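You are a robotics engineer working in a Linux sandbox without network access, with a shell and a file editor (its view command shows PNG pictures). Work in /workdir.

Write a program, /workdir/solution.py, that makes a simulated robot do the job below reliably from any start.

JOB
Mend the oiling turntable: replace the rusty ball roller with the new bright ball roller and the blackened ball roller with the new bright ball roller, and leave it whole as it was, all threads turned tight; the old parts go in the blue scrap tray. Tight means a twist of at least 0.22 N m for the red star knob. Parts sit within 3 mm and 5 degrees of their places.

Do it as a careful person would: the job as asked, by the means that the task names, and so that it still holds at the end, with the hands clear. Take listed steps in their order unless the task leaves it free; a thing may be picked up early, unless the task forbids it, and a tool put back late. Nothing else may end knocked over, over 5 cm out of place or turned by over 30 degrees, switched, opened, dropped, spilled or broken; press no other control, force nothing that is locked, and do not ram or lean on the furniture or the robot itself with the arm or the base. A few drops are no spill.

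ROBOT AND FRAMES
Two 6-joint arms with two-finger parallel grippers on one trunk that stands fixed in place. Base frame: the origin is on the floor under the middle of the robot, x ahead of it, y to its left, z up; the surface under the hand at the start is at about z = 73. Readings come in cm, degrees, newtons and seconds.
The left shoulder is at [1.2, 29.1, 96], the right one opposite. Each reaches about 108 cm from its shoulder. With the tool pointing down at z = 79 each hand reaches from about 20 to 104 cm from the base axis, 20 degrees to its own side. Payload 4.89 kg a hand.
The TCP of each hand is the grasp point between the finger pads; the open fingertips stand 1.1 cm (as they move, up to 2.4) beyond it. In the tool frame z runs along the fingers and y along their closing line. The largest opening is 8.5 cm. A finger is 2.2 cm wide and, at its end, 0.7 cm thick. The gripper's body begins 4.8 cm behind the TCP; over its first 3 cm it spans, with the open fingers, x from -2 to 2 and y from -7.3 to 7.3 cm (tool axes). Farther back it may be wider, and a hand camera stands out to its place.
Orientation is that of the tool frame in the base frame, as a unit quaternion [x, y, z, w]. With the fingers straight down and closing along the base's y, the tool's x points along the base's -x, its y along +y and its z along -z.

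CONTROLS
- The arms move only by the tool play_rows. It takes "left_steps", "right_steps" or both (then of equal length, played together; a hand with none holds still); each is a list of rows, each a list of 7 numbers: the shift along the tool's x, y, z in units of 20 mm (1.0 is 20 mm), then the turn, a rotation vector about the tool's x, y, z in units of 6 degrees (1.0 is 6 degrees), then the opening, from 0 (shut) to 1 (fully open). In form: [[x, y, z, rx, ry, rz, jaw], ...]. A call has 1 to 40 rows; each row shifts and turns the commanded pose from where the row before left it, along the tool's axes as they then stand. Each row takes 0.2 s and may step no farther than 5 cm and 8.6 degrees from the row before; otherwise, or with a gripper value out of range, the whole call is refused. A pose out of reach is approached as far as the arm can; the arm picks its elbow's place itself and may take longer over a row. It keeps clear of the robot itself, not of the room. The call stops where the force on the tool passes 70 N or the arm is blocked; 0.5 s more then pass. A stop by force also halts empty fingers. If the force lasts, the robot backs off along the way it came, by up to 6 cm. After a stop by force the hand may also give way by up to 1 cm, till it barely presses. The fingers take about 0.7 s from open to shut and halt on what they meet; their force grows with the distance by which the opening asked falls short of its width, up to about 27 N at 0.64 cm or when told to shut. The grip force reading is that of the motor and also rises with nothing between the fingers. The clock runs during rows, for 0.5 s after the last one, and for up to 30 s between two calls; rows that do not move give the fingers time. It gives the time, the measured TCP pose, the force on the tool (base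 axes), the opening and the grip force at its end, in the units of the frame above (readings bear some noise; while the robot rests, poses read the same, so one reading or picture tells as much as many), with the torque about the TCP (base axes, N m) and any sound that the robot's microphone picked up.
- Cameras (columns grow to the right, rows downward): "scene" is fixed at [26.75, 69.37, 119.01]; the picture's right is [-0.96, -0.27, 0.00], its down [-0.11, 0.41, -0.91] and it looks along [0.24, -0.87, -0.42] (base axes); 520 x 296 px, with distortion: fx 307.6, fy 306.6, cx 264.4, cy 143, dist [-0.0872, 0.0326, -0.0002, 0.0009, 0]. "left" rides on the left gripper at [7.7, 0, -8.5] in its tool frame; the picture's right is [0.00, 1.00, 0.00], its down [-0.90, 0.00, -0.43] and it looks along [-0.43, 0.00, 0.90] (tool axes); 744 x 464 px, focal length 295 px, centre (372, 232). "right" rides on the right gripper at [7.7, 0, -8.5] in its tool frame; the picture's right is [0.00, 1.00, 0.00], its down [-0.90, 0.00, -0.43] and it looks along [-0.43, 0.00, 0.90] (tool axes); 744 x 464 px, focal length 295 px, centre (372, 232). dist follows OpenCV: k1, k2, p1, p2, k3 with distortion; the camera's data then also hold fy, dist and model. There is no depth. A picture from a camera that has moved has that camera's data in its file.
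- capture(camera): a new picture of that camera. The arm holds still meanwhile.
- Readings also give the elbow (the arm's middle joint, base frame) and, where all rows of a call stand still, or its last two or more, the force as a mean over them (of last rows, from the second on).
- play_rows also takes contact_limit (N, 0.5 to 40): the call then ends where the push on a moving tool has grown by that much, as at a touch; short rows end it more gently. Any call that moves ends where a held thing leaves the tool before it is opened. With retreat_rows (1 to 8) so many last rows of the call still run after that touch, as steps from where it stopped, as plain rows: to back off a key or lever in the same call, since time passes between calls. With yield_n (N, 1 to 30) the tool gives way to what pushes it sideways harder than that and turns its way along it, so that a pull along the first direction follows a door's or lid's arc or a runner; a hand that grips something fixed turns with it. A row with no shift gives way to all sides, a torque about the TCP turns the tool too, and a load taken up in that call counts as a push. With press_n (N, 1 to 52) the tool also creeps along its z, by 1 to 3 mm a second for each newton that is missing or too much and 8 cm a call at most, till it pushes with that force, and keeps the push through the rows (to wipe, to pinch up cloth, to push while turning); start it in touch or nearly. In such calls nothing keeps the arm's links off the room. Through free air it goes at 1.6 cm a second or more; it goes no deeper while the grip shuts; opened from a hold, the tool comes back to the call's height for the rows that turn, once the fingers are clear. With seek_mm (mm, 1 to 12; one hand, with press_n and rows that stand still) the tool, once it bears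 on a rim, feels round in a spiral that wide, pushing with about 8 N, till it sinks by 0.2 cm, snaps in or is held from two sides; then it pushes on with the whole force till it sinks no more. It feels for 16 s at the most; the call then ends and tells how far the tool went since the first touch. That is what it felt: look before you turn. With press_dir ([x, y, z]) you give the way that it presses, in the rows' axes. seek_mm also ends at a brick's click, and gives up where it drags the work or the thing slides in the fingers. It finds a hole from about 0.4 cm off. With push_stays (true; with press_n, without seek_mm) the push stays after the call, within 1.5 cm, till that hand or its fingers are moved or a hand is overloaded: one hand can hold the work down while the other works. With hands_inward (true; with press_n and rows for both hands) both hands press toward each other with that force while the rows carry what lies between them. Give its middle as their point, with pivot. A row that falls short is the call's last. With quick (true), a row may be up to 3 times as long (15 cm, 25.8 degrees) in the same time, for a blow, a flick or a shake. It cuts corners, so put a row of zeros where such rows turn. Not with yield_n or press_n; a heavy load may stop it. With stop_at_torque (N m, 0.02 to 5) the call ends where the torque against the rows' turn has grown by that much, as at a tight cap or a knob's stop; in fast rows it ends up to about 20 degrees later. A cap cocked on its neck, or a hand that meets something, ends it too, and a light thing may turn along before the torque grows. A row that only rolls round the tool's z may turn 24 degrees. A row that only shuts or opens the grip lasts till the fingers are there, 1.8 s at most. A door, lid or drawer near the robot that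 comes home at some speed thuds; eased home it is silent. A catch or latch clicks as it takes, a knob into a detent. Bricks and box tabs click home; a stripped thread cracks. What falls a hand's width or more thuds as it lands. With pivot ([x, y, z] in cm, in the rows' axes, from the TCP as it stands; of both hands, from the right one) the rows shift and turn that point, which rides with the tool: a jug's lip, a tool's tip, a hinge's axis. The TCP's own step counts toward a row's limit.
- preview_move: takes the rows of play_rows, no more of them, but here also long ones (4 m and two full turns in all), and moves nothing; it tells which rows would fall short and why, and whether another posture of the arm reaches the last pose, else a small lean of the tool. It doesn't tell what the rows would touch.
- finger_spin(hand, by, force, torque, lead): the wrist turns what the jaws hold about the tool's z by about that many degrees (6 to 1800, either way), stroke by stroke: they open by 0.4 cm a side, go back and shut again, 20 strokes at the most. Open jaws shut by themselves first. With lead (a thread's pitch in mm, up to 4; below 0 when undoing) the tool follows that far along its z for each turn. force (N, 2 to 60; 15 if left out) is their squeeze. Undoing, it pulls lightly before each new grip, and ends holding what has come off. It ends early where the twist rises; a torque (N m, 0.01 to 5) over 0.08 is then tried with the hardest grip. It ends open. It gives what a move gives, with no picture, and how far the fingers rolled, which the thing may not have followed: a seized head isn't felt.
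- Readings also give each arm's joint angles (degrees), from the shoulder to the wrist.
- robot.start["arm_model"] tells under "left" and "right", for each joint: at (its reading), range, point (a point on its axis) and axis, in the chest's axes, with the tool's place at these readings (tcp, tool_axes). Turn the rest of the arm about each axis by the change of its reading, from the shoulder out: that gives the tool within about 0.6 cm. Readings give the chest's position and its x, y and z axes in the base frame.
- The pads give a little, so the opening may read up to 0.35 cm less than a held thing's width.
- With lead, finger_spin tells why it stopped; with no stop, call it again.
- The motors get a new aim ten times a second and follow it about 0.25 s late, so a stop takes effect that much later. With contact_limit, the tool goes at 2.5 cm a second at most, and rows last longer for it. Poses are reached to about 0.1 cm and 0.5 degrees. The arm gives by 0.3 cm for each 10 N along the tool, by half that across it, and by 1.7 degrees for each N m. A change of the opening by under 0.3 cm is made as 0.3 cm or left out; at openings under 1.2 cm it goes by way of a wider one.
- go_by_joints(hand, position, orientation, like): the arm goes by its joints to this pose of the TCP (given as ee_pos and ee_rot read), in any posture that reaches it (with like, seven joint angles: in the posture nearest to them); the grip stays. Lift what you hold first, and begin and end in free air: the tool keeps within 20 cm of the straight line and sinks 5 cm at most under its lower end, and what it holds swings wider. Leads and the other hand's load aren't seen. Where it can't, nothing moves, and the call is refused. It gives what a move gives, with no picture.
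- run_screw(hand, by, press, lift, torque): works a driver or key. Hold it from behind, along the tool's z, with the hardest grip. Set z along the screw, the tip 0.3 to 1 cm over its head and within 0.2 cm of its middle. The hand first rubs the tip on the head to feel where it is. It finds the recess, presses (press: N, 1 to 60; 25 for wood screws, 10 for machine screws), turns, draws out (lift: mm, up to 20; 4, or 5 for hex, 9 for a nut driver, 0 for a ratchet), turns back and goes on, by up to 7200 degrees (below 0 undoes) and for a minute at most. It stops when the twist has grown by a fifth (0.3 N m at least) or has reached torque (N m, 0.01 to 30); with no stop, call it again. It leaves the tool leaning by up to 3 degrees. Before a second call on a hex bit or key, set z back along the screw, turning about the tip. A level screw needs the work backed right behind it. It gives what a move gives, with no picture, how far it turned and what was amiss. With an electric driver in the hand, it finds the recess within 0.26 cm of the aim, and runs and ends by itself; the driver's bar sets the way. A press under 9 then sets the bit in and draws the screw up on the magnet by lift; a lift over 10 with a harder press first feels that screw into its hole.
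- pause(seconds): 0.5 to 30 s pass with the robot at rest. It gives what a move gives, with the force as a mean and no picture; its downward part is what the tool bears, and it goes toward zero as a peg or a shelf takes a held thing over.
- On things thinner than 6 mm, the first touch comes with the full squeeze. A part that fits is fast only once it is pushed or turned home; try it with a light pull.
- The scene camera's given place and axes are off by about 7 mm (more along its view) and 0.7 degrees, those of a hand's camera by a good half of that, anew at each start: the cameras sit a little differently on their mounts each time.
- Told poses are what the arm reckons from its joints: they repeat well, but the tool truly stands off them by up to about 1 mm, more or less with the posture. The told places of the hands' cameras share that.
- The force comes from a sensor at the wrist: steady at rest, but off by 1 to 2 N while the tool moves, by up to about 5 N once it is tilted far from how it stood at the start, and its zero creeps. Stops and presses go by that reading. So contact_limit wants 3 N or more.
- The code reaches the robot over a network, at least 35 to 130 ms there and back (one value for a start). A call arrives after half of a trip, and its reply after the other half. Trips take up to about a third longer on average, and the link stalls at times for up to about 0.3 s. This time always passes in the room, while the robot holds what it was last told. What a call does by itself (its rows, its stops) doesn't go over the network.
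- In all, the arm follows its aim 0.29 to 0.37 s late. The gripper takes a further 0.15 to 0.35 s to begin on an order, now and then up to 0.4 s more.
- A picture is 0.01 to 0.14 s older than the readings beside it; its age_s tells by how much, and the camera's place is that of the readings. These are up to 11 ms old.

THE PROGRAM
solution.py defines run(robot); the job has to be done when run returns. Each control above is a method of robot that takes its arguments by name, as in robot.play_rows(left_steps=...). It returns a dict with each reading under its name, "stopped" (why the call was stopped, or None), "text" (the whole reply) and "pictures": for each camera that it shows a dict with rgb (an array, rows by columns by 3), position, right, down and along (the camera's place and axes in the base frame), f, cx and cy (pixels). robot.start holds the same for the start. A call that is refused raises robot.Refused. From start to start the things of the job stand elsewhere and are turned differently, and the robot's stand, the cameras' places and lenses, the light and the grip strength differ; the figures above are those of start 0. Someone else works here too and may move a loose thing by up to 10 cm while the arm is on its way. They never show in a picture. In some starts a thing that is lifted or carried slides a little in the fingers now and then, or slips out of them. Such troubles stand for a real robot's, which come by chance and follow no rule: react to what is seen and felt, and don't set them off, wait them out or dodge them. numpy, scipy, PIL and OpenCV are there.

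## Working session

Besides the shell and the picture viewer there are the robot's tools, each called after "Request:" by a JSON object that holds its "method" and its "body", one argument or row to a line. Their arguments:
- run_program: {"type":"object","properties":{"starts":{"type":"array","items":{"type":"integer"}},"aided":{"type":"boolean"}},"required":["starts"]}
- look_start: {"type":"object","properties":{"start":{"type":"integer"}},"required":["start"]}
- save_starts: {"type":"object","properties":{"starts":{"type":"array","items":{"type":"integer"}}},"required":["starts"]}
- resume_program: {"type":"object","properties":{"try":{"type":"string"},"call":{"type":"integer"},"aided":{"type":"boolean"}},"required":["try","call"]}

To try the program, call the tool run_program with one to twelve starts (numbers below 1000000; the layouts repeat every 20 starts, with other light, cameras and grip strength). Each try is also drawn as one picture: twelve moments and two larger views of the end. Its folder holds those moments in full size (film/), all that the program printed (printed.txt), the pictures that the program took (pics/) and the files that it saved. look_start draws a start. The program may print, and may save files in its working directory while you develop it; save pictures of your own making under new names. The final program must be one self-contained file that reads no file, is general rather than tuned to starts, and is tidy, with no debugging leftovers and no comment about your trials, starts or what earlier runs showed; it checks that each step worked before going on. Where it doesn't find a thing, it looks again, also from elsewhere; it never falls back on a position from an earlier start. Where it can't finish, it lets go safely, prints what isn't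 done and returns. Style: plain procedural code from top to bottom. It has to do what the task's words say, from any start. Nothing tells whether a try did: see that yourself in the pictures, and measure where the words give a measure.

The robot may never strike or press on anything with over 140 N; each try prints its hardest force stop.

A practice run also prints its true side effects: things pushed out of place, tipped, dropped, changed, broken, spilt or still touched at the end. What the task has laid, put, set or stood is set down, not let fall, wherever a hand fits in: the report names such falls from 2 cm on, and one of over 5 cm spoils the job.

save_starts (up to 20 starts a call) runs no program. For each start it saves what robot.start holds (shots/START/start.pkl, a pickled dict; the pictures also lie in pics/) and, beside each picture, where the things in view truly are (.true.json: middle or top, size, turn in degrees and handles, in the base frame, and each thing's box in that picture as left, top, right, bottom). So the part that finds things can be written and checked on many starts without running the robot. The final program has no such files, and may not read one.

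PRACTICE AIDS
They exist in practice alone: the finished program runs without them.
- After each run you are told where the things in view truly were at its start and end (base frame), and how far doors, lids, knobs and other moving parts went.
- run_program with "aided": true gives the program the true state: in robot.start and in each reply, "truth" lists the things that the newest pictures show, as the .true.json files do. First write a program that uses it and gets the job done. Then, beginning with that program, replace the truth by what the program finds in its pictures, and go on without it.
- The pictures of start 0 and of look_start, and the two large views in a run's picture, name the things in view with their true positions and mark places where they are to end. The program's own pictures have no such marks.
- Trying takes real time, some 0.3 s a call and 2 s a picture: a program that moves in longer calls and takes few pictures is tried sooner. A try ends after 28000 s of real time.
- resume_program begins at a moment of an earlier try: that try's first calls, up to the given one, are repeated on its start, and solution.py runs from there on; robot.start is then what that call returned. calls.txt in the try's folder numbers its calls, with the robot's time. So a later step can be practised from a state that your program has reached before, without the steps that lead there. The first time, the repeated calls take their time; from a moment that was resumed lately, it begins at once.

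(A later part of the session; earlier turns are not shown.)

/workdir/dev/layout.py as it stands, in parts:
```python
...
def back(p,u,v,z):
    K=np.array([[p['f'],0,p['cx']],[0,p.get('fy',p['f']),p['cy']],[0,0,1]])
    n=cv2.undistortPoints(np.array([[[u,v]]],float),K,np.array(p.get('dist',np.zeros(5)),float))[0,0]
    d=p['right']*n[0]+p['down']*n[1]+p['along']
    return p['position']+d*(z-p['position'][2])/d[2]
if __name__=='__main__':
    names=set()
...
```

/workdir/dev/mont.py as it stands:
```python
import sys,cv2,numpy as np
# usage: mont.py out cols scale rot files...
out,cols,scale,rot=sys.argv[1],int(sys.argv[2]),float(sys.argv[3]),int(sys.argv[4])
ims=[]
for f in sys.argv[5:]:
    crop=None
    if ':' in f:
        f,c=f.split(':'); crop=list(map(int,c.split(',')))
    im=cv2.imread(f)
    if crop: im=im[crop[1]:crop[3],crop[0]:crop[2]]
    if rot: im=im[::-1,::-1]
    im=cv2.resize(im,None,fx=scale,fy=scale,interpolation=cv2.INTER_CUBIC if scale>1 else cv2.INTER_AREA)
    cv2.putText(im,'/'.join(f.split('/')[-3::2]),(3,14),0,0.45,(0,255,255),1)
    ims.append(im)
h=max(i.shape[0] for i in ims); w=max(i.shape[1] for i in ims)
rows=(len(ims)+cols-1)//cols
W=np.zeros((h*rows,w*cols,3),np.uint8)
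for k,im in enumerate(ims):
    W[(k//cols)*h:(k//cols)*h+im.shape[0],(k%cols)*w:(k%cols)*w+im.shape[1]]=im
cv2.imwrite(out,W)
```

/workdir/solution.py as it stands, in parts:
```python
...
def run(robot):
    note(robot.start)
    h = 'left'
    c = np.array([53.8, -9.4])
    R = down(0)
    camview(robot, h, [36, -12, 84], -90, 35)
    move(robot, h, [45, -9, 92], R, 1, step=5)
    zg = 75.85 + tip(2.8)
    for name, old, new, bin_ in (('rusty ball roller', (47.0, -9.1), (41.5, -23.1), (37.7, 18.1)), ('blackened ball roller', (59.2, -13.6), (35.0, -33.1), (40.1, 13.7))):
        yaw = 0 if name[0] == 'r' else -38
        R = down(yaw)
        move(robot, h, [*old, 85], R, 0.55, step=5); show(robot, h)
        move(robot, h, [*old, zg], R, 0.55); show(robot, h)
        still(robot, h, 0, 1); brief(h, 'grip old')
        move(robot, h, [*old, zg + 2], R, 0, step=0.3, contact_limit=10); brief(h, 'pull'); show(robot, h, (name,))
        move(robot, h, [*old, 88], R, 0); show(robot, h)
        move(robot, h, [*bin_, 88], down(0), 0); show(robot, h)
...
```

```bash
cd /workdir; D=$(ls -d runs/* | tail -1); echo $D; head -c 4500 $D/printed.txt | cut -c1-260; ls $D/pics | grep png | tr '\n' ' '; tail -3 $D/calls.txt
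```

```text
runs/007_start0
grip old rt 371 t 191.0 p [46.98, -9.1, 78.27] yaw 0.1 F [-0.3, 0.1, 0.3] T [-0.05, -0.05, 0.03] gap 2.79 gf 26.8 J7 39.5 
pull rt 374 t 193.2 p [46.97, -9.1, 80.26] yaw 0.1 F [-0.5, 0.3, -1.3] T [-0.04, -0.06, 0.02] gap 2.79 gf 26.5 J7 39.5 
   T rusty [47.0, -9.1, 77.9] y-92.0 t0
in tray rt 391 t 200.9 p [37.72, 18.11, 77.18] yaw -0.0 F [-0.2, 0.5, 0.9] T [-0.09, -0.06, 0.02] gap 2.79 gf 26.9 J7 17.3 stopped in row 5: 's line, as far along as the tool got
   T rusty [37.8, 18.1, 74.8] y-92.0 t0
grip new rt 409 t 211.5 p [41.5, -23.11, 76.77] yaw -89.8 F [-0.6, 0.0, -0.3] T [-0.03, -0.1, 0.02] gap 0.0 gf 20.7 J7 -38.7 
insert rt 427 t 222.6 p [46.91, -9.12, 78.07] yaw -0.3 F [-0.3, 0.2, 0.7] T [-0.05, -0.06, 0.02] gap 0.0 gf 20.1 J7 39.3 stopped in row 15: 's line, as far along as the tool go
   T base [53.8, -9.4, 77.6] y-92.0 t0; bright [35.0, -33.1, 74.4] y-126.0 t0; bright [51.5, -15.7, 75.9] y-92.0 t0; bright [39.8, -31.4, 74.4] y79.0 t0; bright [52.0, -2.8, 75.9] y-92.0 t0; blackened [59.2, -13.6, 75.9] y-92.0 t0
   T base [53.8, -9.4, 77.6] y-92.0 t0; bright [35.0, -33.1, 74.4] y-126.0 t0; bright [51.5, -15.7, 75.9] y-92.0 t0; bright [39.8, -31.4, 74.4] y79.0 t0; bright [59.5, -5.6, 75.9] y-92.0 t0; bright [52.0, -2.8, 75.9] y-92.0 t0; blackened [59.2, -13.6, 75.9] y-
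grip old rt 443 t 230.5 p [59.19, -13.59, 78.31] yaw -38.2 F [0.0, 0.3, 0.1] T [-0.05, -0.03, 0.02] gap 2.76 gf 26.5 J7 -1.9 
pull rt 447 t 232.7 p [59.18, -13.56, 80.21] yaw -37.7 F [-0.3, 0.2, -1.5] T [-0.04, -0.06, 0.03] gap 2.76 gf 27.5 J7 -1.5 
   T blackened [59.2, -13.6, 77.9] y-92.0 t0
in tray rt 465 t 240.9 p [40.11, 13.68, 77.19] yaw -0.1 F [-0.2, 0.2, 0.4] T [-0.05, -0.05, 0.02] gap 2.76 gf 26.5 J7 22.1 stopped in row 6: 's line, as far along as the tool got
   T blackened [40.1, 13.7, 74.8] y-54.0 t0
grip new rt 481 t 251.2 p [34.97, -33.1, 76.74] yaw -90.0 F [-0.7, 0.0, 0.1] T [-0.02, -0.11, 0.03] gap 2.76 gf 27.2 J7 -30.7 
insert rt 501 t 260.2 p [59.26, -13.57, 79.19] yaw -38.1 F [-1.6, 0.4, -1.0] T [-0.08, -0.06, 0.03] gap 2.76 gf 26.8 J7 -2.0 stopped in row 7: 's line, as far along as the tool got
seek rt 522 t 269.0 p [58.68, -13.68, 78.21] yaw -37.5 F [-1.5, 2.6, 0.9] T [0.04, -0.01, 0.0] gap 2.76 gf 26.9 J7 -0.9 stopped in row 3: it sank and bears again, or is held from two sides; the commanded pose is now the measured one
   > the left tool went since the first touch: [-0.55, -0.1, -0.02]
   T base [53.4, -9.3, 77.6] y-93.0 t0; bright [58.7, -13.7, 75.9] y-73.0 t0; bright [51.0, -15.6, 75.9] y-93.0 t0; bright [39.8, -31.4, 74.4] y79.0 t0; bright [59.2, -5.7, 75.9] y-93.0 t0
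   T base [53.4, -9.3, 77.6] y-93.0 t0; bright [58.7, -13.7, 75.9] y-73.0 t0; bright [51.0, -15.6, 75.9] y-93.0 t0; bright [39.8, -31.4, 74.4] y79.0 t0; bright [59.2, -5.7, 75.9] y-93.0 t0; bright [51.8, -2.8, 75.9] y-93.0 t0
hub rt 540 t 278.5 p [59.43, 19.45, 76.45] yaw 0.1 F [0.1, 0.5, -0.1] T [-0.15, 0.0, 0.01] gap 4.41 gf 26.4 J7 9.6 
   T disc [59.6, 19.5, 88.6] y-92.0 t0; brass bush [59.6, 19.5, 86.0] y-92.0 t0
   T disc [53.7, -9.4, 88.4] y-93.0 t0; brass bush [53.7, -9.4, 85.8] y-92.0 t0
lower rt 564 t 287.2 p [53.83, -9.37, 86.73] yaw -0.3 F [-0.3, -0.5, -2.5] T [0.03, -0.07, 0.05] gap 4.41 gf 26.2 J7 35.7 
   T disc [53.9, -9.4, 86.8] y-93.0 t0; brass bush [53.9, -9.4, 84.8] y-92.0 t3
lower rt 570 t 289.1 p [53.75, -9.44, 85.8] yaw 0.1 F [-0.6, 0.7, -2.3] T [-0.09, -0.09, 0.02] gap 4.41 gf 26.9 J7 36.2 
   T disc [53.8, -9.5, 85.8] y-92.0 t0; brass bush [53.9, -9.4, 84.8] y-92.0 t3
disc home rt 579 t 291.5 p [53.77, -9.44, 83.91] yaw 0.1 F [-0.6, 0.0, -3.9] T [-0.03, -0.08, 0.01] gap 4.41 gf 27.2 J7 36.3 stopped in row 9: 's line, as far along as the tool got
   T disc [53.8, -9.5, 84.0] y-92.0 t0; brass bush [54.3, -9.7, 84.7] y-93.0 t16
   T base [53.4, -9.3, 77.6] y-93.0 t0; disc [53.2, -9.2, 80.8] y-93.0 t0; brass bush [56.6, -11.0, 80.3] y-122.0 t103
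table rt 595 t 300.1 p [58.1, -27.09, 75.18] yaw 0.1 F [-0.4, -0.1, 0.5] T [0.01, -0.05, 0.05] gap 4.65 gf 0.1 J7 44.2 stopped in row 9: 's line, as far along as the tool got
washer rt 601 t 303.4 p [58.0, -27.13, 75.41] yaw -0.5 F [-0.7, 0.1, 0.2] T [-0.02, -0.1, 0.03] gap 3.39 gf 26.7 J7 43.7 
   T wide washer [57.9, -27.1, 85.9] y-93.0 t1
   T wide washer [53.8, -9.4, 85.8] y-93.0 t0
   T wide washer [53.8, -9.4, 82.9] y-93.0 t0
washer on rt 619 t 310.5 p [53.78, -9.39, 84.56] yaw 0.1 F [-0.1, 0.1, 0.4] T [-0.05, -0.05, 0.02] gap 3.39 gf 27.1 J7 36.1 stopped in row 5: 's line, as far
135_left.png 139_left.png 141_left.png 144_left.png 146_left.png 148_left.png 154_left.png 156_left.png 158_left.png 160_left.png 164_left.png 167_left.png 169_left.png 172_left.png 175_left.png 177_left.png 179_left.png 182_left.png 184_left.png 187_left.png 192_left.png 194_left.png 196_left.png 198_left.png 202_left.png 205_left.png 207_left.png 211_left.png 214_left.png 216_left.png 220_left.png 223_left.png 225_left.png 227_left.png 229_left.png 232_left.png 240_left.png 242_left.png 244_left.png 248_left.png 251_left.png 253_left.png 257_left.png 261_left.png 264_left.png 266_left.png 268_left.png 230 338.6 s capture
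231 341.2 s play_rows
232 341.3 s capture
```

```bash
cd /workdir; P=runs/007_start0/pics; python3 dev/mont.py dev/a.png 3 1.5 0 $P/135_left.png:200,120,544,400 $P/141_left.png:200,120,544,400 $P/144_left.png:200,120,544,400 $P/156_left.png:200,20,544,300 $P/158_left.png:200,20,544,300 $P/198_left.png:200,120,544,400  $P/205_left.png:200,120,544,400 $P/207_left.png:200,120,544,400 $P/202_left.png:200,120,544,400 $P/223_left.png:200,120,544,400 $P/227_left.png:200,120,544,400 $P/229_left.png:200,120,544,400
```

```text
(no output)
```

View /workdir/dev/a.png

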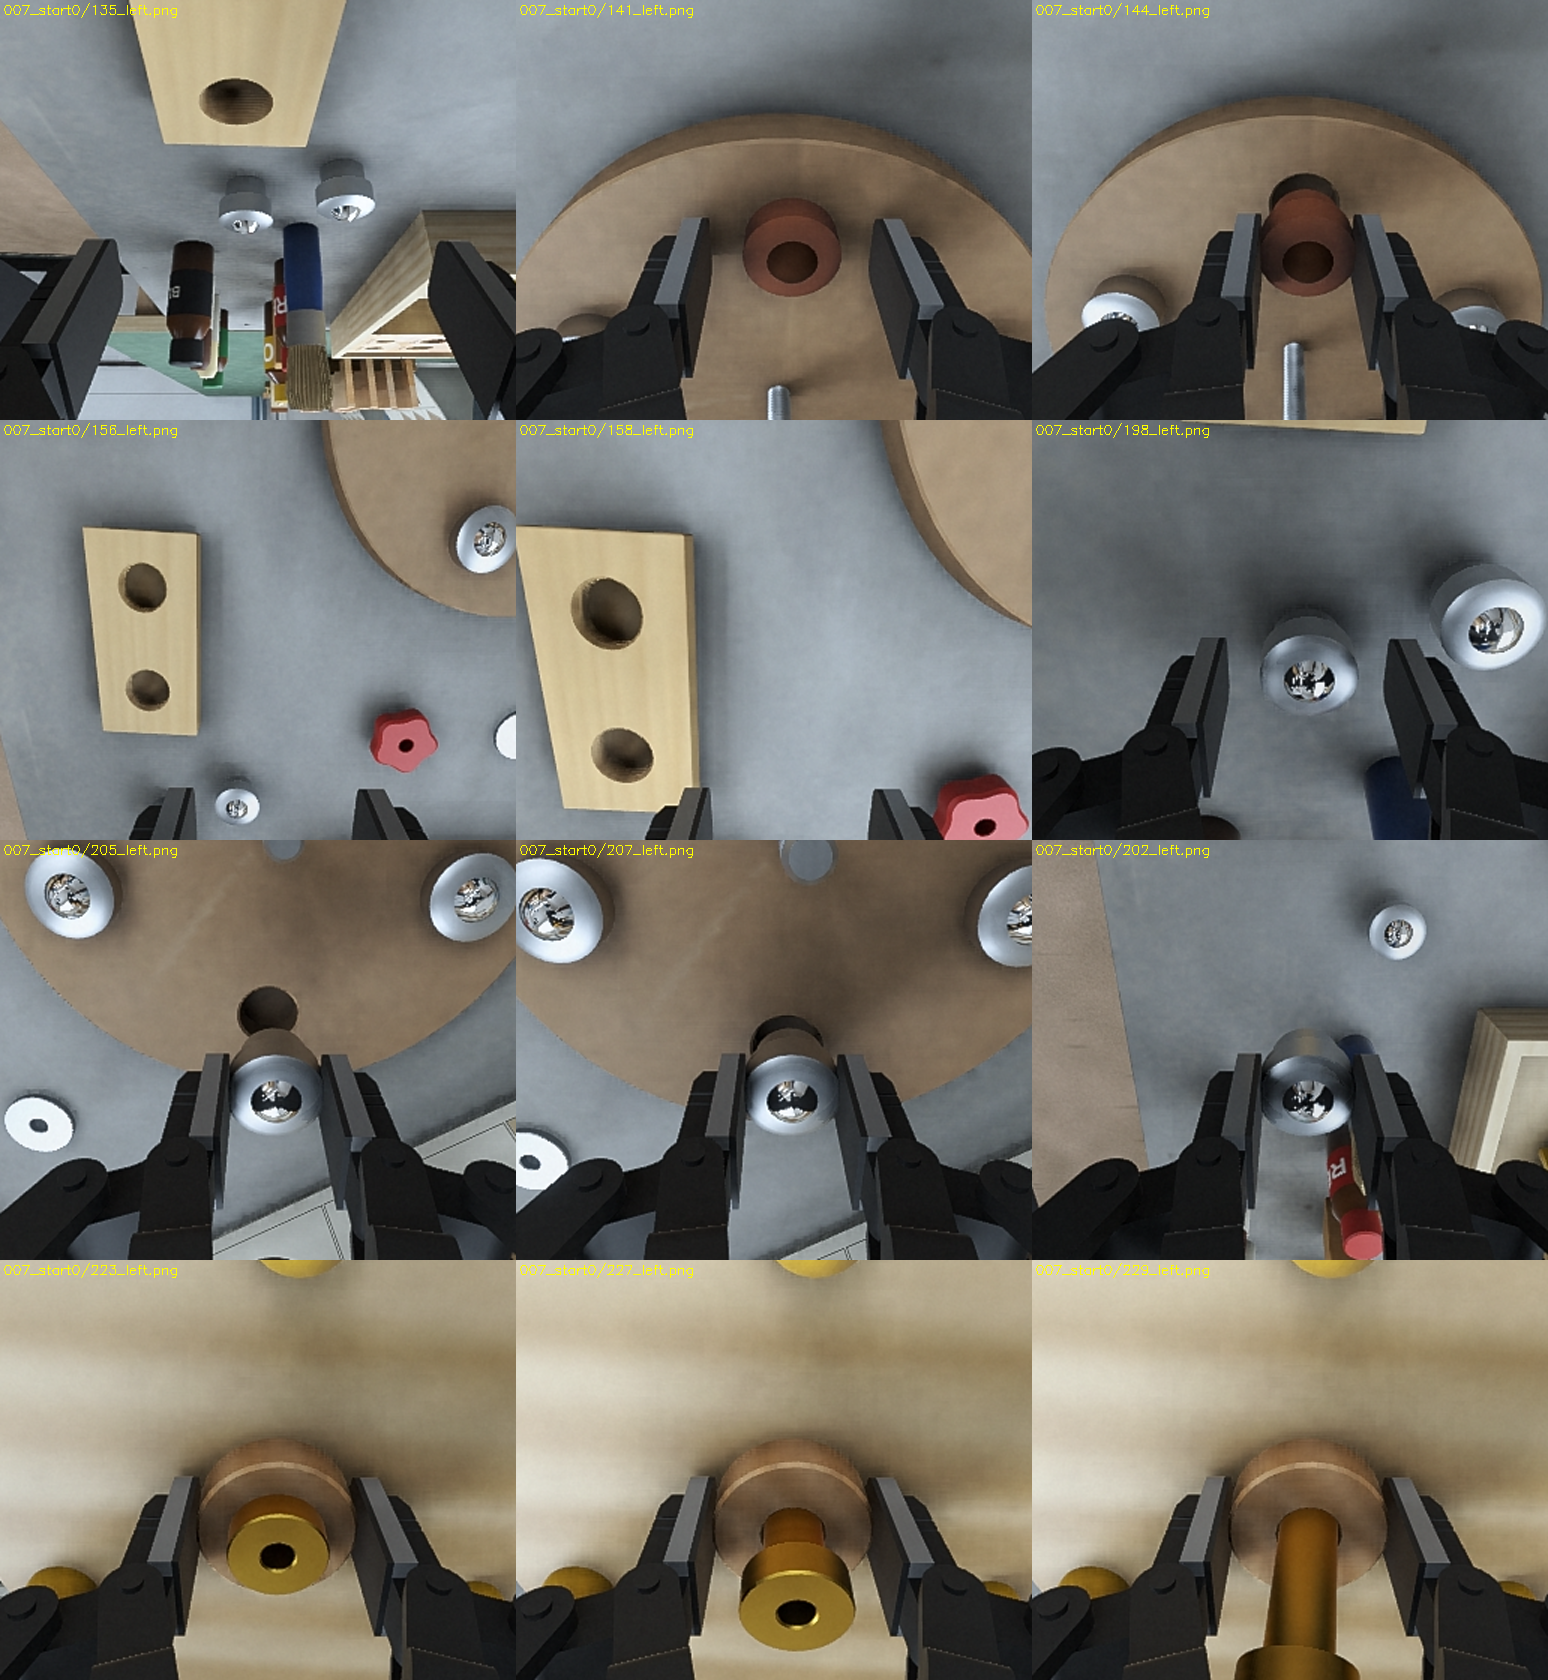

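```bash
cd /workdir; cat > dev/vis0.py <<'E'
import numpy as np, cv2, json
from scipy.optimize import least_squares
from scipy.spatial.transform import Rotation as Rot

def load(path):
    d=json.load(open(path.replace('.png','.json')))
    p={k:(np.array(v,float) if isinstance(v,list) else v) for k,v in d.items()}
    p['rgb']=cv2.imread(path)[...,::-1].copy()
    return p

def project(p,P,mount):
    A=np.column_stack([p['right'],p['down'],p['along']])
    q=((np.asarray(P)-p['position'])@A-mount[:3])@Rot.from_rotvec(mount[3:6]).as_matrix()
    f=p['f']*(1+(mount[6] if len(mount)>6 else 0))
    return np.stack([p['cx']+f*q[...,0]/q[...,2],p['cy']+f*q[...,1]/q[...,2]],-1)

def ring(c,r,a):
    return np.asarray(c)+r*np.stack([np.cos(a),np.sin(a),0*a],-1)

def sample(img,uv):
    return cv2.remap(img,uv[...,0].astype(np.float32),uv[...,1].astype(np.float32),cv2.INTER_CUBIC,borderMode=cv2.BORDER_REPLICATE)

def edges(p,c,r,a,mount,w):
    uv=project(p,ring(c,r,a),mount); t=project(p,ring(c,r,a+1e-3),mount)-uv
    n=np.stack([t[:,1],-t[:,0]],-1); n/=np.linalg.norm(n,axis=1)[:,None]
    s=np.arange(-w,w+.01,.25)
    img=p.setdefault('fl',cv2.GaussianBlur(p['rgb'].astype(np.float32),(0,0),0.6))
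    pr=sample(img,uv[:,None]+(s[None,:,None]+.5)*n[:,None])-sample(img,uv[:,None]+(s[None,:,None]-.5)*n[:,None])
    g=np.linalg.norm(pr,axis=2)
    k=g.argmax(1); ok=(k>0)&(k<len(s)-1)&(g.max(1)>6)&(uv[:,0]>4)&(uv[:,1]>4)&(uv[:,0]<740)&(uv[:,1]<460)
    k=np.clip(k,1,len(s)-2); i=np.arange(len(k))
    d=(g[i,k-1]-g[i,k+1])/(2*(g[i,k-1]-2*g[i,k]+g[i,k+1])-1e-9)
    off=s[k]+.25*np.clip(d,-1,1)
    return a[ok],(uv+off[:,None]*n)[ok],n[ok]

def draw(p,rings,mount,box,scale=4):
    im=cv2.resize(p['rgb'][box[1]:box[3],box[0]:box[2],::-1],None,fx=scale,fy=scale,interpolation=cv2.INTER_CUBIC)
    for c,r in rings:
        for u in project(p,ring(c,r,np.linspace(0,2*np.pi,40,endpoint=False)),mount):
            cv2.circle(im,tuple((((u-box[:2]+.5)*scale-.5)*16).astype(int)),14,(0,255,0),-1,cv2.LINE_AA,4)
    return im
E
cat > dev/cal1.py <<'E'
from vis0 import *
import sys
V=[load(f'../runs/006_start0/pics/{n}_left.png') for n in '017 020 023 025 029 031 034 037'.split()]
def unproject(p,uv,z,mount):
    A=np.column_stack([p['right'],p['down'],p['along']])
    o=p['position']+A@mount[:3]; d=A@Rot.from_rotvec(mount[3:6]).as_matrix()@np.array([(uv[0]-p['cx'])/p['f'],(uv[1]-p['cy'])/p['f'],1])
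    return o+d*(z-o[2])/d[2]
holes=[]
for p in V:
    c=p['rgb'].astype(float); m=((c[...,0]>1.7*c[...,1]+10)&(c[...,0]>1.7*c[...,2]+10)).astype(np.uint8)
    n,l,st,ce=cv2.connectedComponentsWithStats(m); j=1+st[1:,4].argmax()
    cs,hh=cv2.findContours((l==j).astype(np.uint8),cv2.RETR_CCOMP,cv2.CHAIN_APPROX_NONE)
    inner=[k for k,h in zip(cs,hh[0]) if h[3]>=0]; k=max(inner,key=len); holes.append(k[:,0].mean(0)); print(holes[-1],unproject(p,holes[-1],83.4,np.zeros(6)).round(2))
x=np.r_[np.zeros(7),53.8,-9.4,83.4,0.45,53.8,-9.4,78.5,9.5]
x[[0,1,2,3,4,5,7,8]]=least_squares(lambda y:np.r_[np.concatenate([project(p,[y[6],y[7],83.4],y[:6])-h for p,h in zip(V,holes)]),y[:3]/.4,y[3:6]/.007],np.r_[np.zeros(6),53.8,-9.4]).x
print(x.round(4))
for fix in ([6],[],[6,14],[6,13,14,9]):
  y=x.copy(); free=[i for i in range(15) if i not in fix]
  for w in (8,4,2,1.5):
    E=[(p,edges(p,y[7:10],y[10],np.linspace(0,6.28,30),y[:7],min(w,3)),edges(p,y[11:14],y[14],np.linspace(0,6.28,120),y[:7],w)) for p in V]
    def res(v):
        z=y.copy(); z[free]=v; out=[]
        for p,e1,e2 in E:
            out.append(((project(p,ring(z[7:10],z[10],e1[0]),z[:7])-e1[1])*e1[2]).sum(1))
            out.append(((project(p,ring(z[11:14],z[14],e2[0]),z[:7])-e2[1])*e2[2]).sum(1))
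        return np.r_[np.concatenate(out),z[:3]/.4,z[3:6]/.007]
    s=least_squares(res,y[free],loss='cauchy',f_scale=.4); y[free]=s.x
  print(fix,y.round(4),'mad',np.median(abs(s.fun)).round(3),len(s.fun))
  if fix==[6]: np.save('m0.npy',y)
y=np.load('m0.npy')
cv2.imwrite('a.png',np.hstack([draw(V[i],[(y[7:10],y[10]),(y[11:14],y[14])],y[:7],np.array([200,0,560,360]),2.5) for i in (1,3)]))
E
cd dev; python3 cal1.py
```

```text
[377.23076923 202.23076923] [53.36 -9.59 83.4 ]
[376.71428571 252.28571429] [53.58 -9.72 83.4 ]Traceback (most recent call last):
  File "/workdir/dev/cal1.py", line 13, in <module>
    inner=[k for k,h in zip(cs,hh[0]) if h[3]>=0]; k=max(inner,key=len); holes.append(k[:,0].mean(0)); print(holes[-1],unproject(p,holes[-1],83.4,np.zeros(6)).round(2))
                                                     ~~~^^^^^^^^^^^^^^^
ValueError: max() iterable argument is empty
```

```bash
cd /workdir; P=runs/006_start0/pics; python3 dev/mont.py dev/a.png 4 2 0 $(for n in 017 020 023 025 029 031 034 037; do echo $P/${n}_left.png:290,120,460,290; done)
```

```text
(no output)
```

View /workdir/dev/a.png

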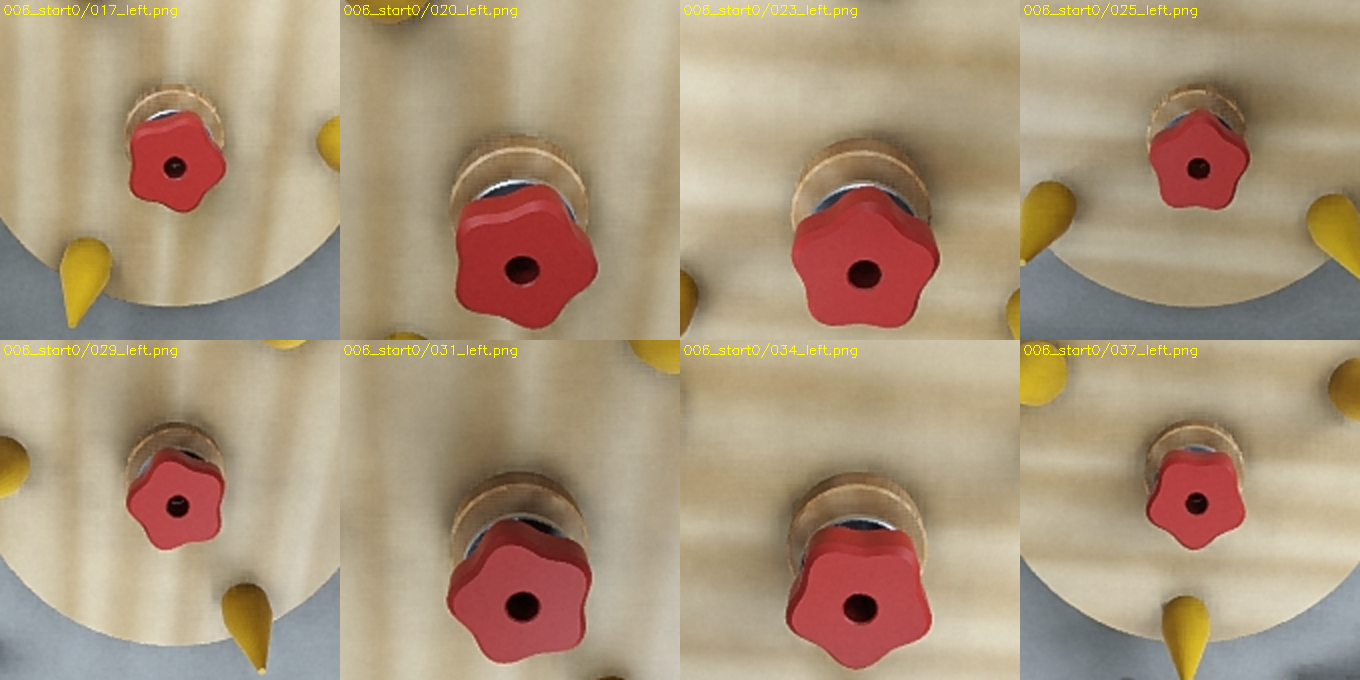

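```bash
cd /workdir/dev; cat >> vis0.py <<'E'

def ortho(p,xs,ys,z,mount):
    X,Y=np.meshgrid(xs,ys,indexing='ij')
    uv=project(p,np.stack([X,Y,0*X+z],-1),mount)
    img=p.setdefault('fl',cv2.GaussianBlur(p['rgb'].astype(np.float32),(0,0),0.6))
    return sample(img,uv)

def ring_map(p,xs,ys,z,r,mount):
    st=xs[1]-xs[0]; k=int(r/st)+3
    ex=lambda v:v[0]+st*np.arange(-k,len(v)+k)
    o=ortho(p,ex(xs),ex(ys),z,mount)
    gx=cv2.Sobel(o,-1,0,1)/8; gy=cv2.Sobel(o,-1,1,0)/8
    a,b,c=(gx*gx).sum(2),(gy*gy).sum(2),(gx*gy).sum(2)
    n=a+b+ (60*st)**2
    X,Y=np.meshgrid(*[np.arange(-k,k+1)*st]*2,indexing='ij')
    w=np.exp(-.5*((np.hypot(X,Y)-r)/(st*.6))**2); w/=w.sum(); ph=2*np.arctan2(Y,X)
    m=cv2.filter2D((a-b)/n,-1,w*np.cos(ph))+cv2.filter2D(2*c/n,-1,w*np.sin(ph))
    return m[k:-k,k:-k]
E
python3 - <<'E'
s=open('cal1.py').read()
a=s.index("    c=p['rgb'].astype(float)"); b=s.index("x=np.r_")
s=s[:a]+"""    xs=53.8+np.arange(-1.5,1.5,.05); ys=-9.4+np.arange(-1.5,1.5,.05); m=ring_map(p,xs,ys,83.4,.45,np.zeros(6)); i,j=np.unravel_index(m.argmax(),m.shape)
    holes.append(project(p,[xs[i],ys[j],83.4],np.zeros(6))); print(m.max().round(2),xs[i].round(2),ys[j].round(2))
"""+s[b:]
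open('cal1.py','w').write(s)
E
python3 cal1.py
```

```text
0.95 53.4 -9.5
0.94 53.4 -9.6
0.97 53.65 -8.9
0.97 53.75 -8.95
0.98 54.25 -9.3
0.99 54.3 -9.2
0.96 54.0 -9.9
0.98 53.95 -9.85
[-4.93500e-01  1.71700e-01 -2.09300e-01  2.00000e-03  1.40000e-03
  2.00000e-03  0.00000e+00  5.38397e+01 -9.40010e+00  8.34000e+01
  4.50000e-01  5.38000e+01 -9.40000e+00  7.85000e+01  9.50000e+00]
[6] [-5.35700e-01  6.39000e-02  2.95000e-02  2.70000e-03  3.80000e-03
  9.00000e-04  0.00000e+00  5.38355e+01 -9.38930e+00  8.31176e+01
  4.32300e-01  5.38377e+01 -9.38610e+00  7.81515e+01  9.51400e+00] mad 0.181 1132
[] [-5.24800e-01  1.55800e-01  1.12000e-02  6.90000e-03  3.50000e-03
  9.00000e-04  1.00000e-02  5.38343e+01 -9.38950e+00  8.31535e+01
  4.26800e-01  5.38381e+01 -9.38590e+00  7.81108e+01  9.44750e+00] mad 0.176 1134
[6, 14] [-5.33800e-01  7.76000e-02  3.67000e-02  2.90000e-03  3.70000e-03
  9.00000e-04  0.00000e+00  5.38350e+01 -9.38920e+00  8.31398e+01
  4.31000e-01  5.38374e+01 -9.38640e+00  7.81798e+01  9.50000e+00] mad 0.18 1128
[6, 13, 14, 9] [-5.35400e-01  1.70400e-01 -2.46500e-01  1.40000e-03  3.80000e-03
  7.00000e-04  0.00000e+00  5.38367e+01 -9.38850e+00  8.34000e+01
  4.32300e-01  5.38380e+01 -9.38680e+00  7.85000e+01  9.50000e+00] mad 0.185 1128
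```

View /workdir/dev/a.png

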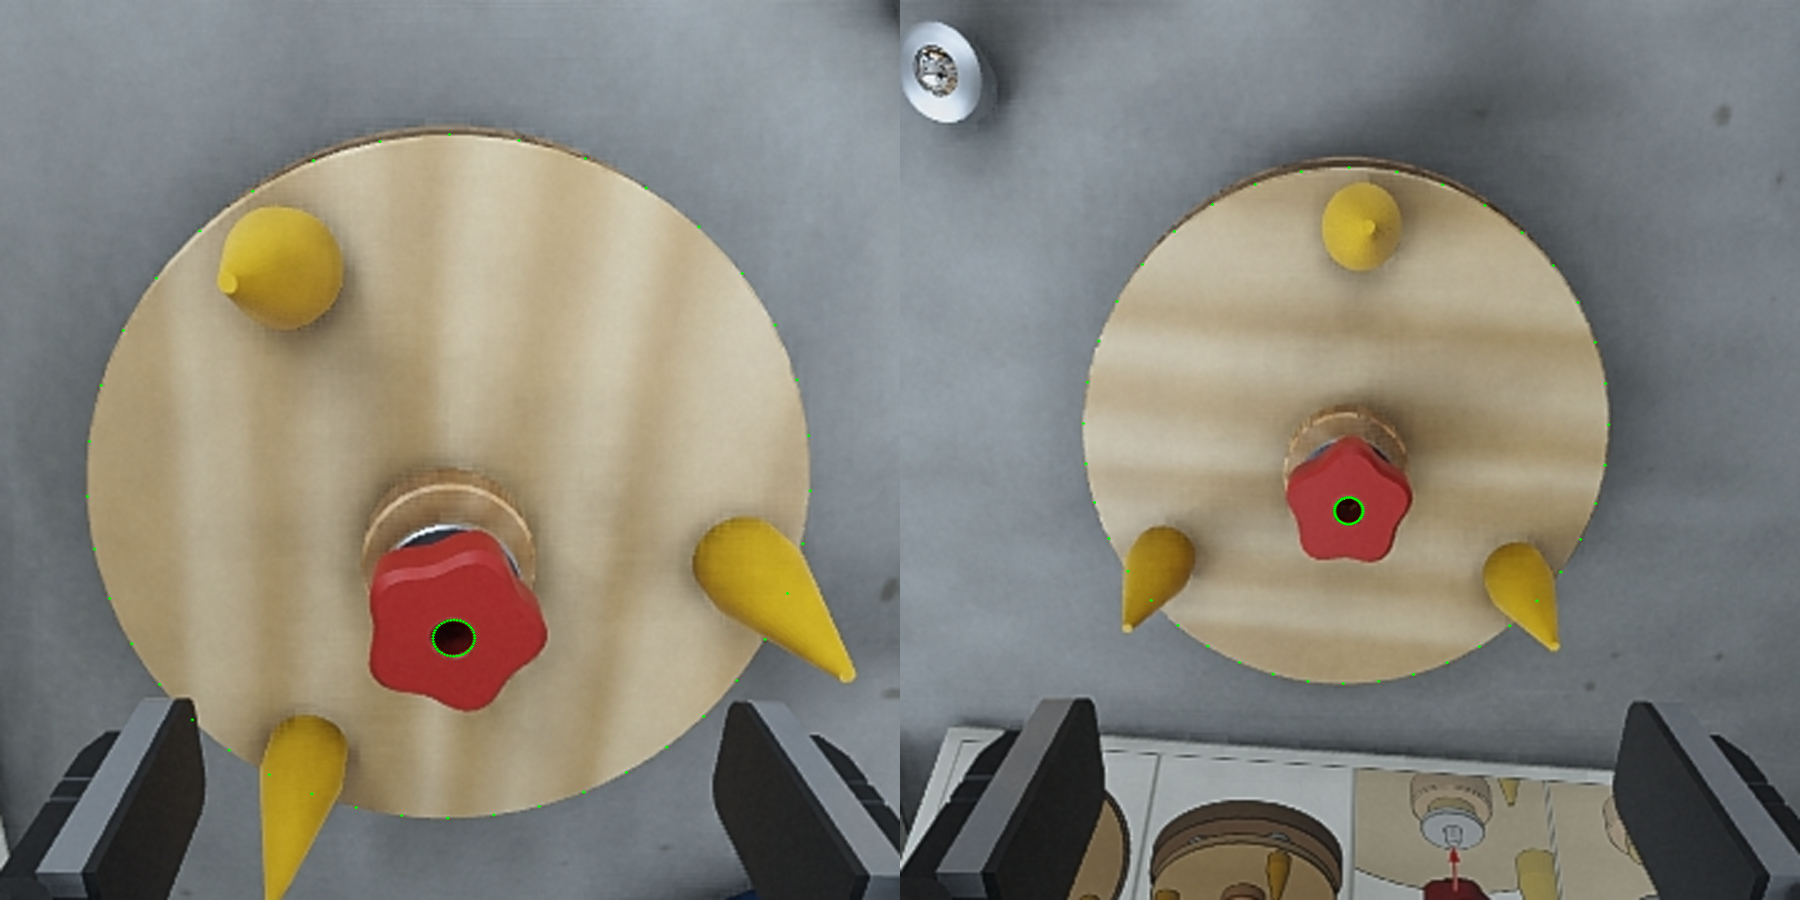

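```bash
cd /workdir/dev; cat > geo.py <<'E'
from vis0 import *
M=np.array([-.5354,.1704,-.2465,.0014,.0038,.0007])
def L(r,n): return load(f'../runs/00{r}_start0/pics/{n:03d}_left.png')
def fit(V,c,r,free=(0,1,2,3),ws=(3,2,1.25),a=np.linspace(0,6.28,60)):
    y=np.r_[c,r].astype(float); free=list(free)
    for w in ws:
        E=[(p,edges(p,y[:3],y[3],a,M,w)) for p in V]
        def res(v):
            z=y.copy(); z[free]=v
            return np.concatenate([((project(p,ring(z[:3],z[3],e[0]),M)-e[1])*e[2]).sum(1) for p,e in E])
        s=least_squares(res,y[free],loss='cauchy',f_scale=.3); y[free]=s.x
    return y,np.median(abs(s.fun)),(abs(s.fun)<.5).sum()/len(a)/len(V)
def show(name,*a,**k):
    y,m,n=fit(*a,**k); print(name,y.round(3),'mad %.2f in %.2f'%(m,n)); return y
if __name__=='__main__':
    c=[53.84,-9.39]
    V=[L(6,n) for n in (77,80,91,93)]
    w1=show('washer out',V[1:],c+[81.3],1.7); w2=show('stud top',V[1:],c+[82.2],.36)
    V=[L(6,n) for n in (96,106,111)]
    b1=show('flange',V,c+[80.9],1.3); b2=show('stud top',V,c+[82.2],.36); b3=show('hub',V,c+[80.0],2.15)
    V=[L(6,n) for n in (130,132)]
    s1=show('base',V,c+[75.6],10); s2=show('stud top',V,c+[82.2],.36)
    R=[]
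    for q in ((47.04,-9.1),(51.54,-15.7),(59.54,-5.6),(52.04,-2.8),(59.24,-13.6)):
        R.append(show('head',V,q+(76.7,),1.4)); R.append(show('  ball',V,q+(76.9,),.7))
    P=np.array(R[::2])[:,:2]; print(P.mean(0),np.linalg.norm(P-P.mean(0),axis=1))
    V=[L(7,n) for n in (139,141)]
    r1=show('rusty head',V,[47.04,-9.1,76.7],1.4); r2=show('rusty ball',V,[47.04,-9.1,76.9],.7)
    V=[L(7,n) for n in (194,196,198)]
    n1=show('spare head',V,[35.03,-33.1,75.2],1.4); n2=show('spare ball',V,[35.03,-33.1,75.4],.7)
    V=[L(7,n) for n in (146,167,175)]
    pk=show('pocket',V,[47.04,-9.1,75.7],1.1)
    show('washer table',[L(6,104)],[58,-27.1,73.4],1.7,free=(0,1,3)); show(' hole',[L(6,104)],[58,-27.1,73.4],.45,free=(0,1,3))
    show('knob table',[L(6,88),L(7,253)],[50,-27,75.1],.43,free=(0,1,3))
    R=lambda *ys:[(y[:3],y[3]) for y in ys]
    b=np.array([310,190,450,330])
    cv2.imwrite('a.png',np.vstack([np.hstack([draw(L(6,93),R(w1,w2),M,b),draw(L(6,111),R(b1,b2,b3),M,b+[0,30,0,30]),draw(L(7,141),R(r1,r2),M,b+[0,20,0,20])]),np.hstack([draw(L(7,198),R(n1,n2),M,b+[0,20,0,20]),draw(L(7,196),R(n1,n2),M,b-[0,20,0,20]),draw(L(7,167),R(pk),M,b-[0,20,0,20])])]))
E
python3 geo.py
```

```text
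washer out [53.842 -9.372 81.316  1.682] mad 0.32 in 0.60
stud top [53.87  -9.399 82.142  0.305] mad 0.26 in 0.59
flange [53.873 -9.389 80.898  1.313] mad 0.18 in 0.74
stud top [53.87  -9.387 82.197  0.307] mad 0.19 in 0.89
hub [53.849 -9.386 79.857  2.208] mad 0.23 in 0.64
base [53.849 -9.465 75.637  9.999] mad 0.20 in 0.78
stud top [53.835 -9.415 82.221  0.307] mad 0.24 in 0.78
head [47.024 -9.11  76.702  1.405] mad 0.12 in 0.96
  ball [47.015 -9.112 76.902  0.708] mad 0.09 in 1.00
head [ 51.436 -15.833  76.633   1.408] mad 0.09 in 0.99
  ball [ 51.431 -15.824  76.882   0.708] mad 0.10 in 0.94
head [59.512 -5.676 76.774  1.406] mad 0.10 in 0.99
  ball [59.418 -5.573 77.     0.606] mad 0.28 in 0.64
head [52.023 -2.858 76.733  1.405] mad 0.12 in 0.99
  ball [51.922 -2.857 76.966  0.627] mad 0.23 in 0.52
head [ 59.188 -13.689  76.692   1.407] mad 0.16 in 0.88
  ball [ 59.187 -13.693  76.865   0.702] mad 0.17 in 0.98
[53.83648932 -9.43306714] [6.82008013 6.83511141 6.80643456 6.8209595  6.83719565]
rusty head [47.019 -9.13  76.784  1.402] mad 0.14 in 0.94
rusty ball [47.013 -9.131 76.996  0.711] mad 0.13 in 0.99
spare head [ 34.978 -33.182  75.176   1.4  ] mad 0.20 in 0.70
spare ball [ 35.021 -33.081  75.433   0.63 ] mad 0.33 in 0.49
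pocket [47.181 -9.16  75.256  1.169] mad 0.21 in 0.89
washer table [ 58.022 -27.096  73.4     1.672] mad 0.06 in 1.00
 hole [ 58.023 -27.099  73.4     0.457] mad 0.05 in 1.00
knob table [ 49.952 -27.108  75.1     0.437] mad 0.29 in 0.82
```

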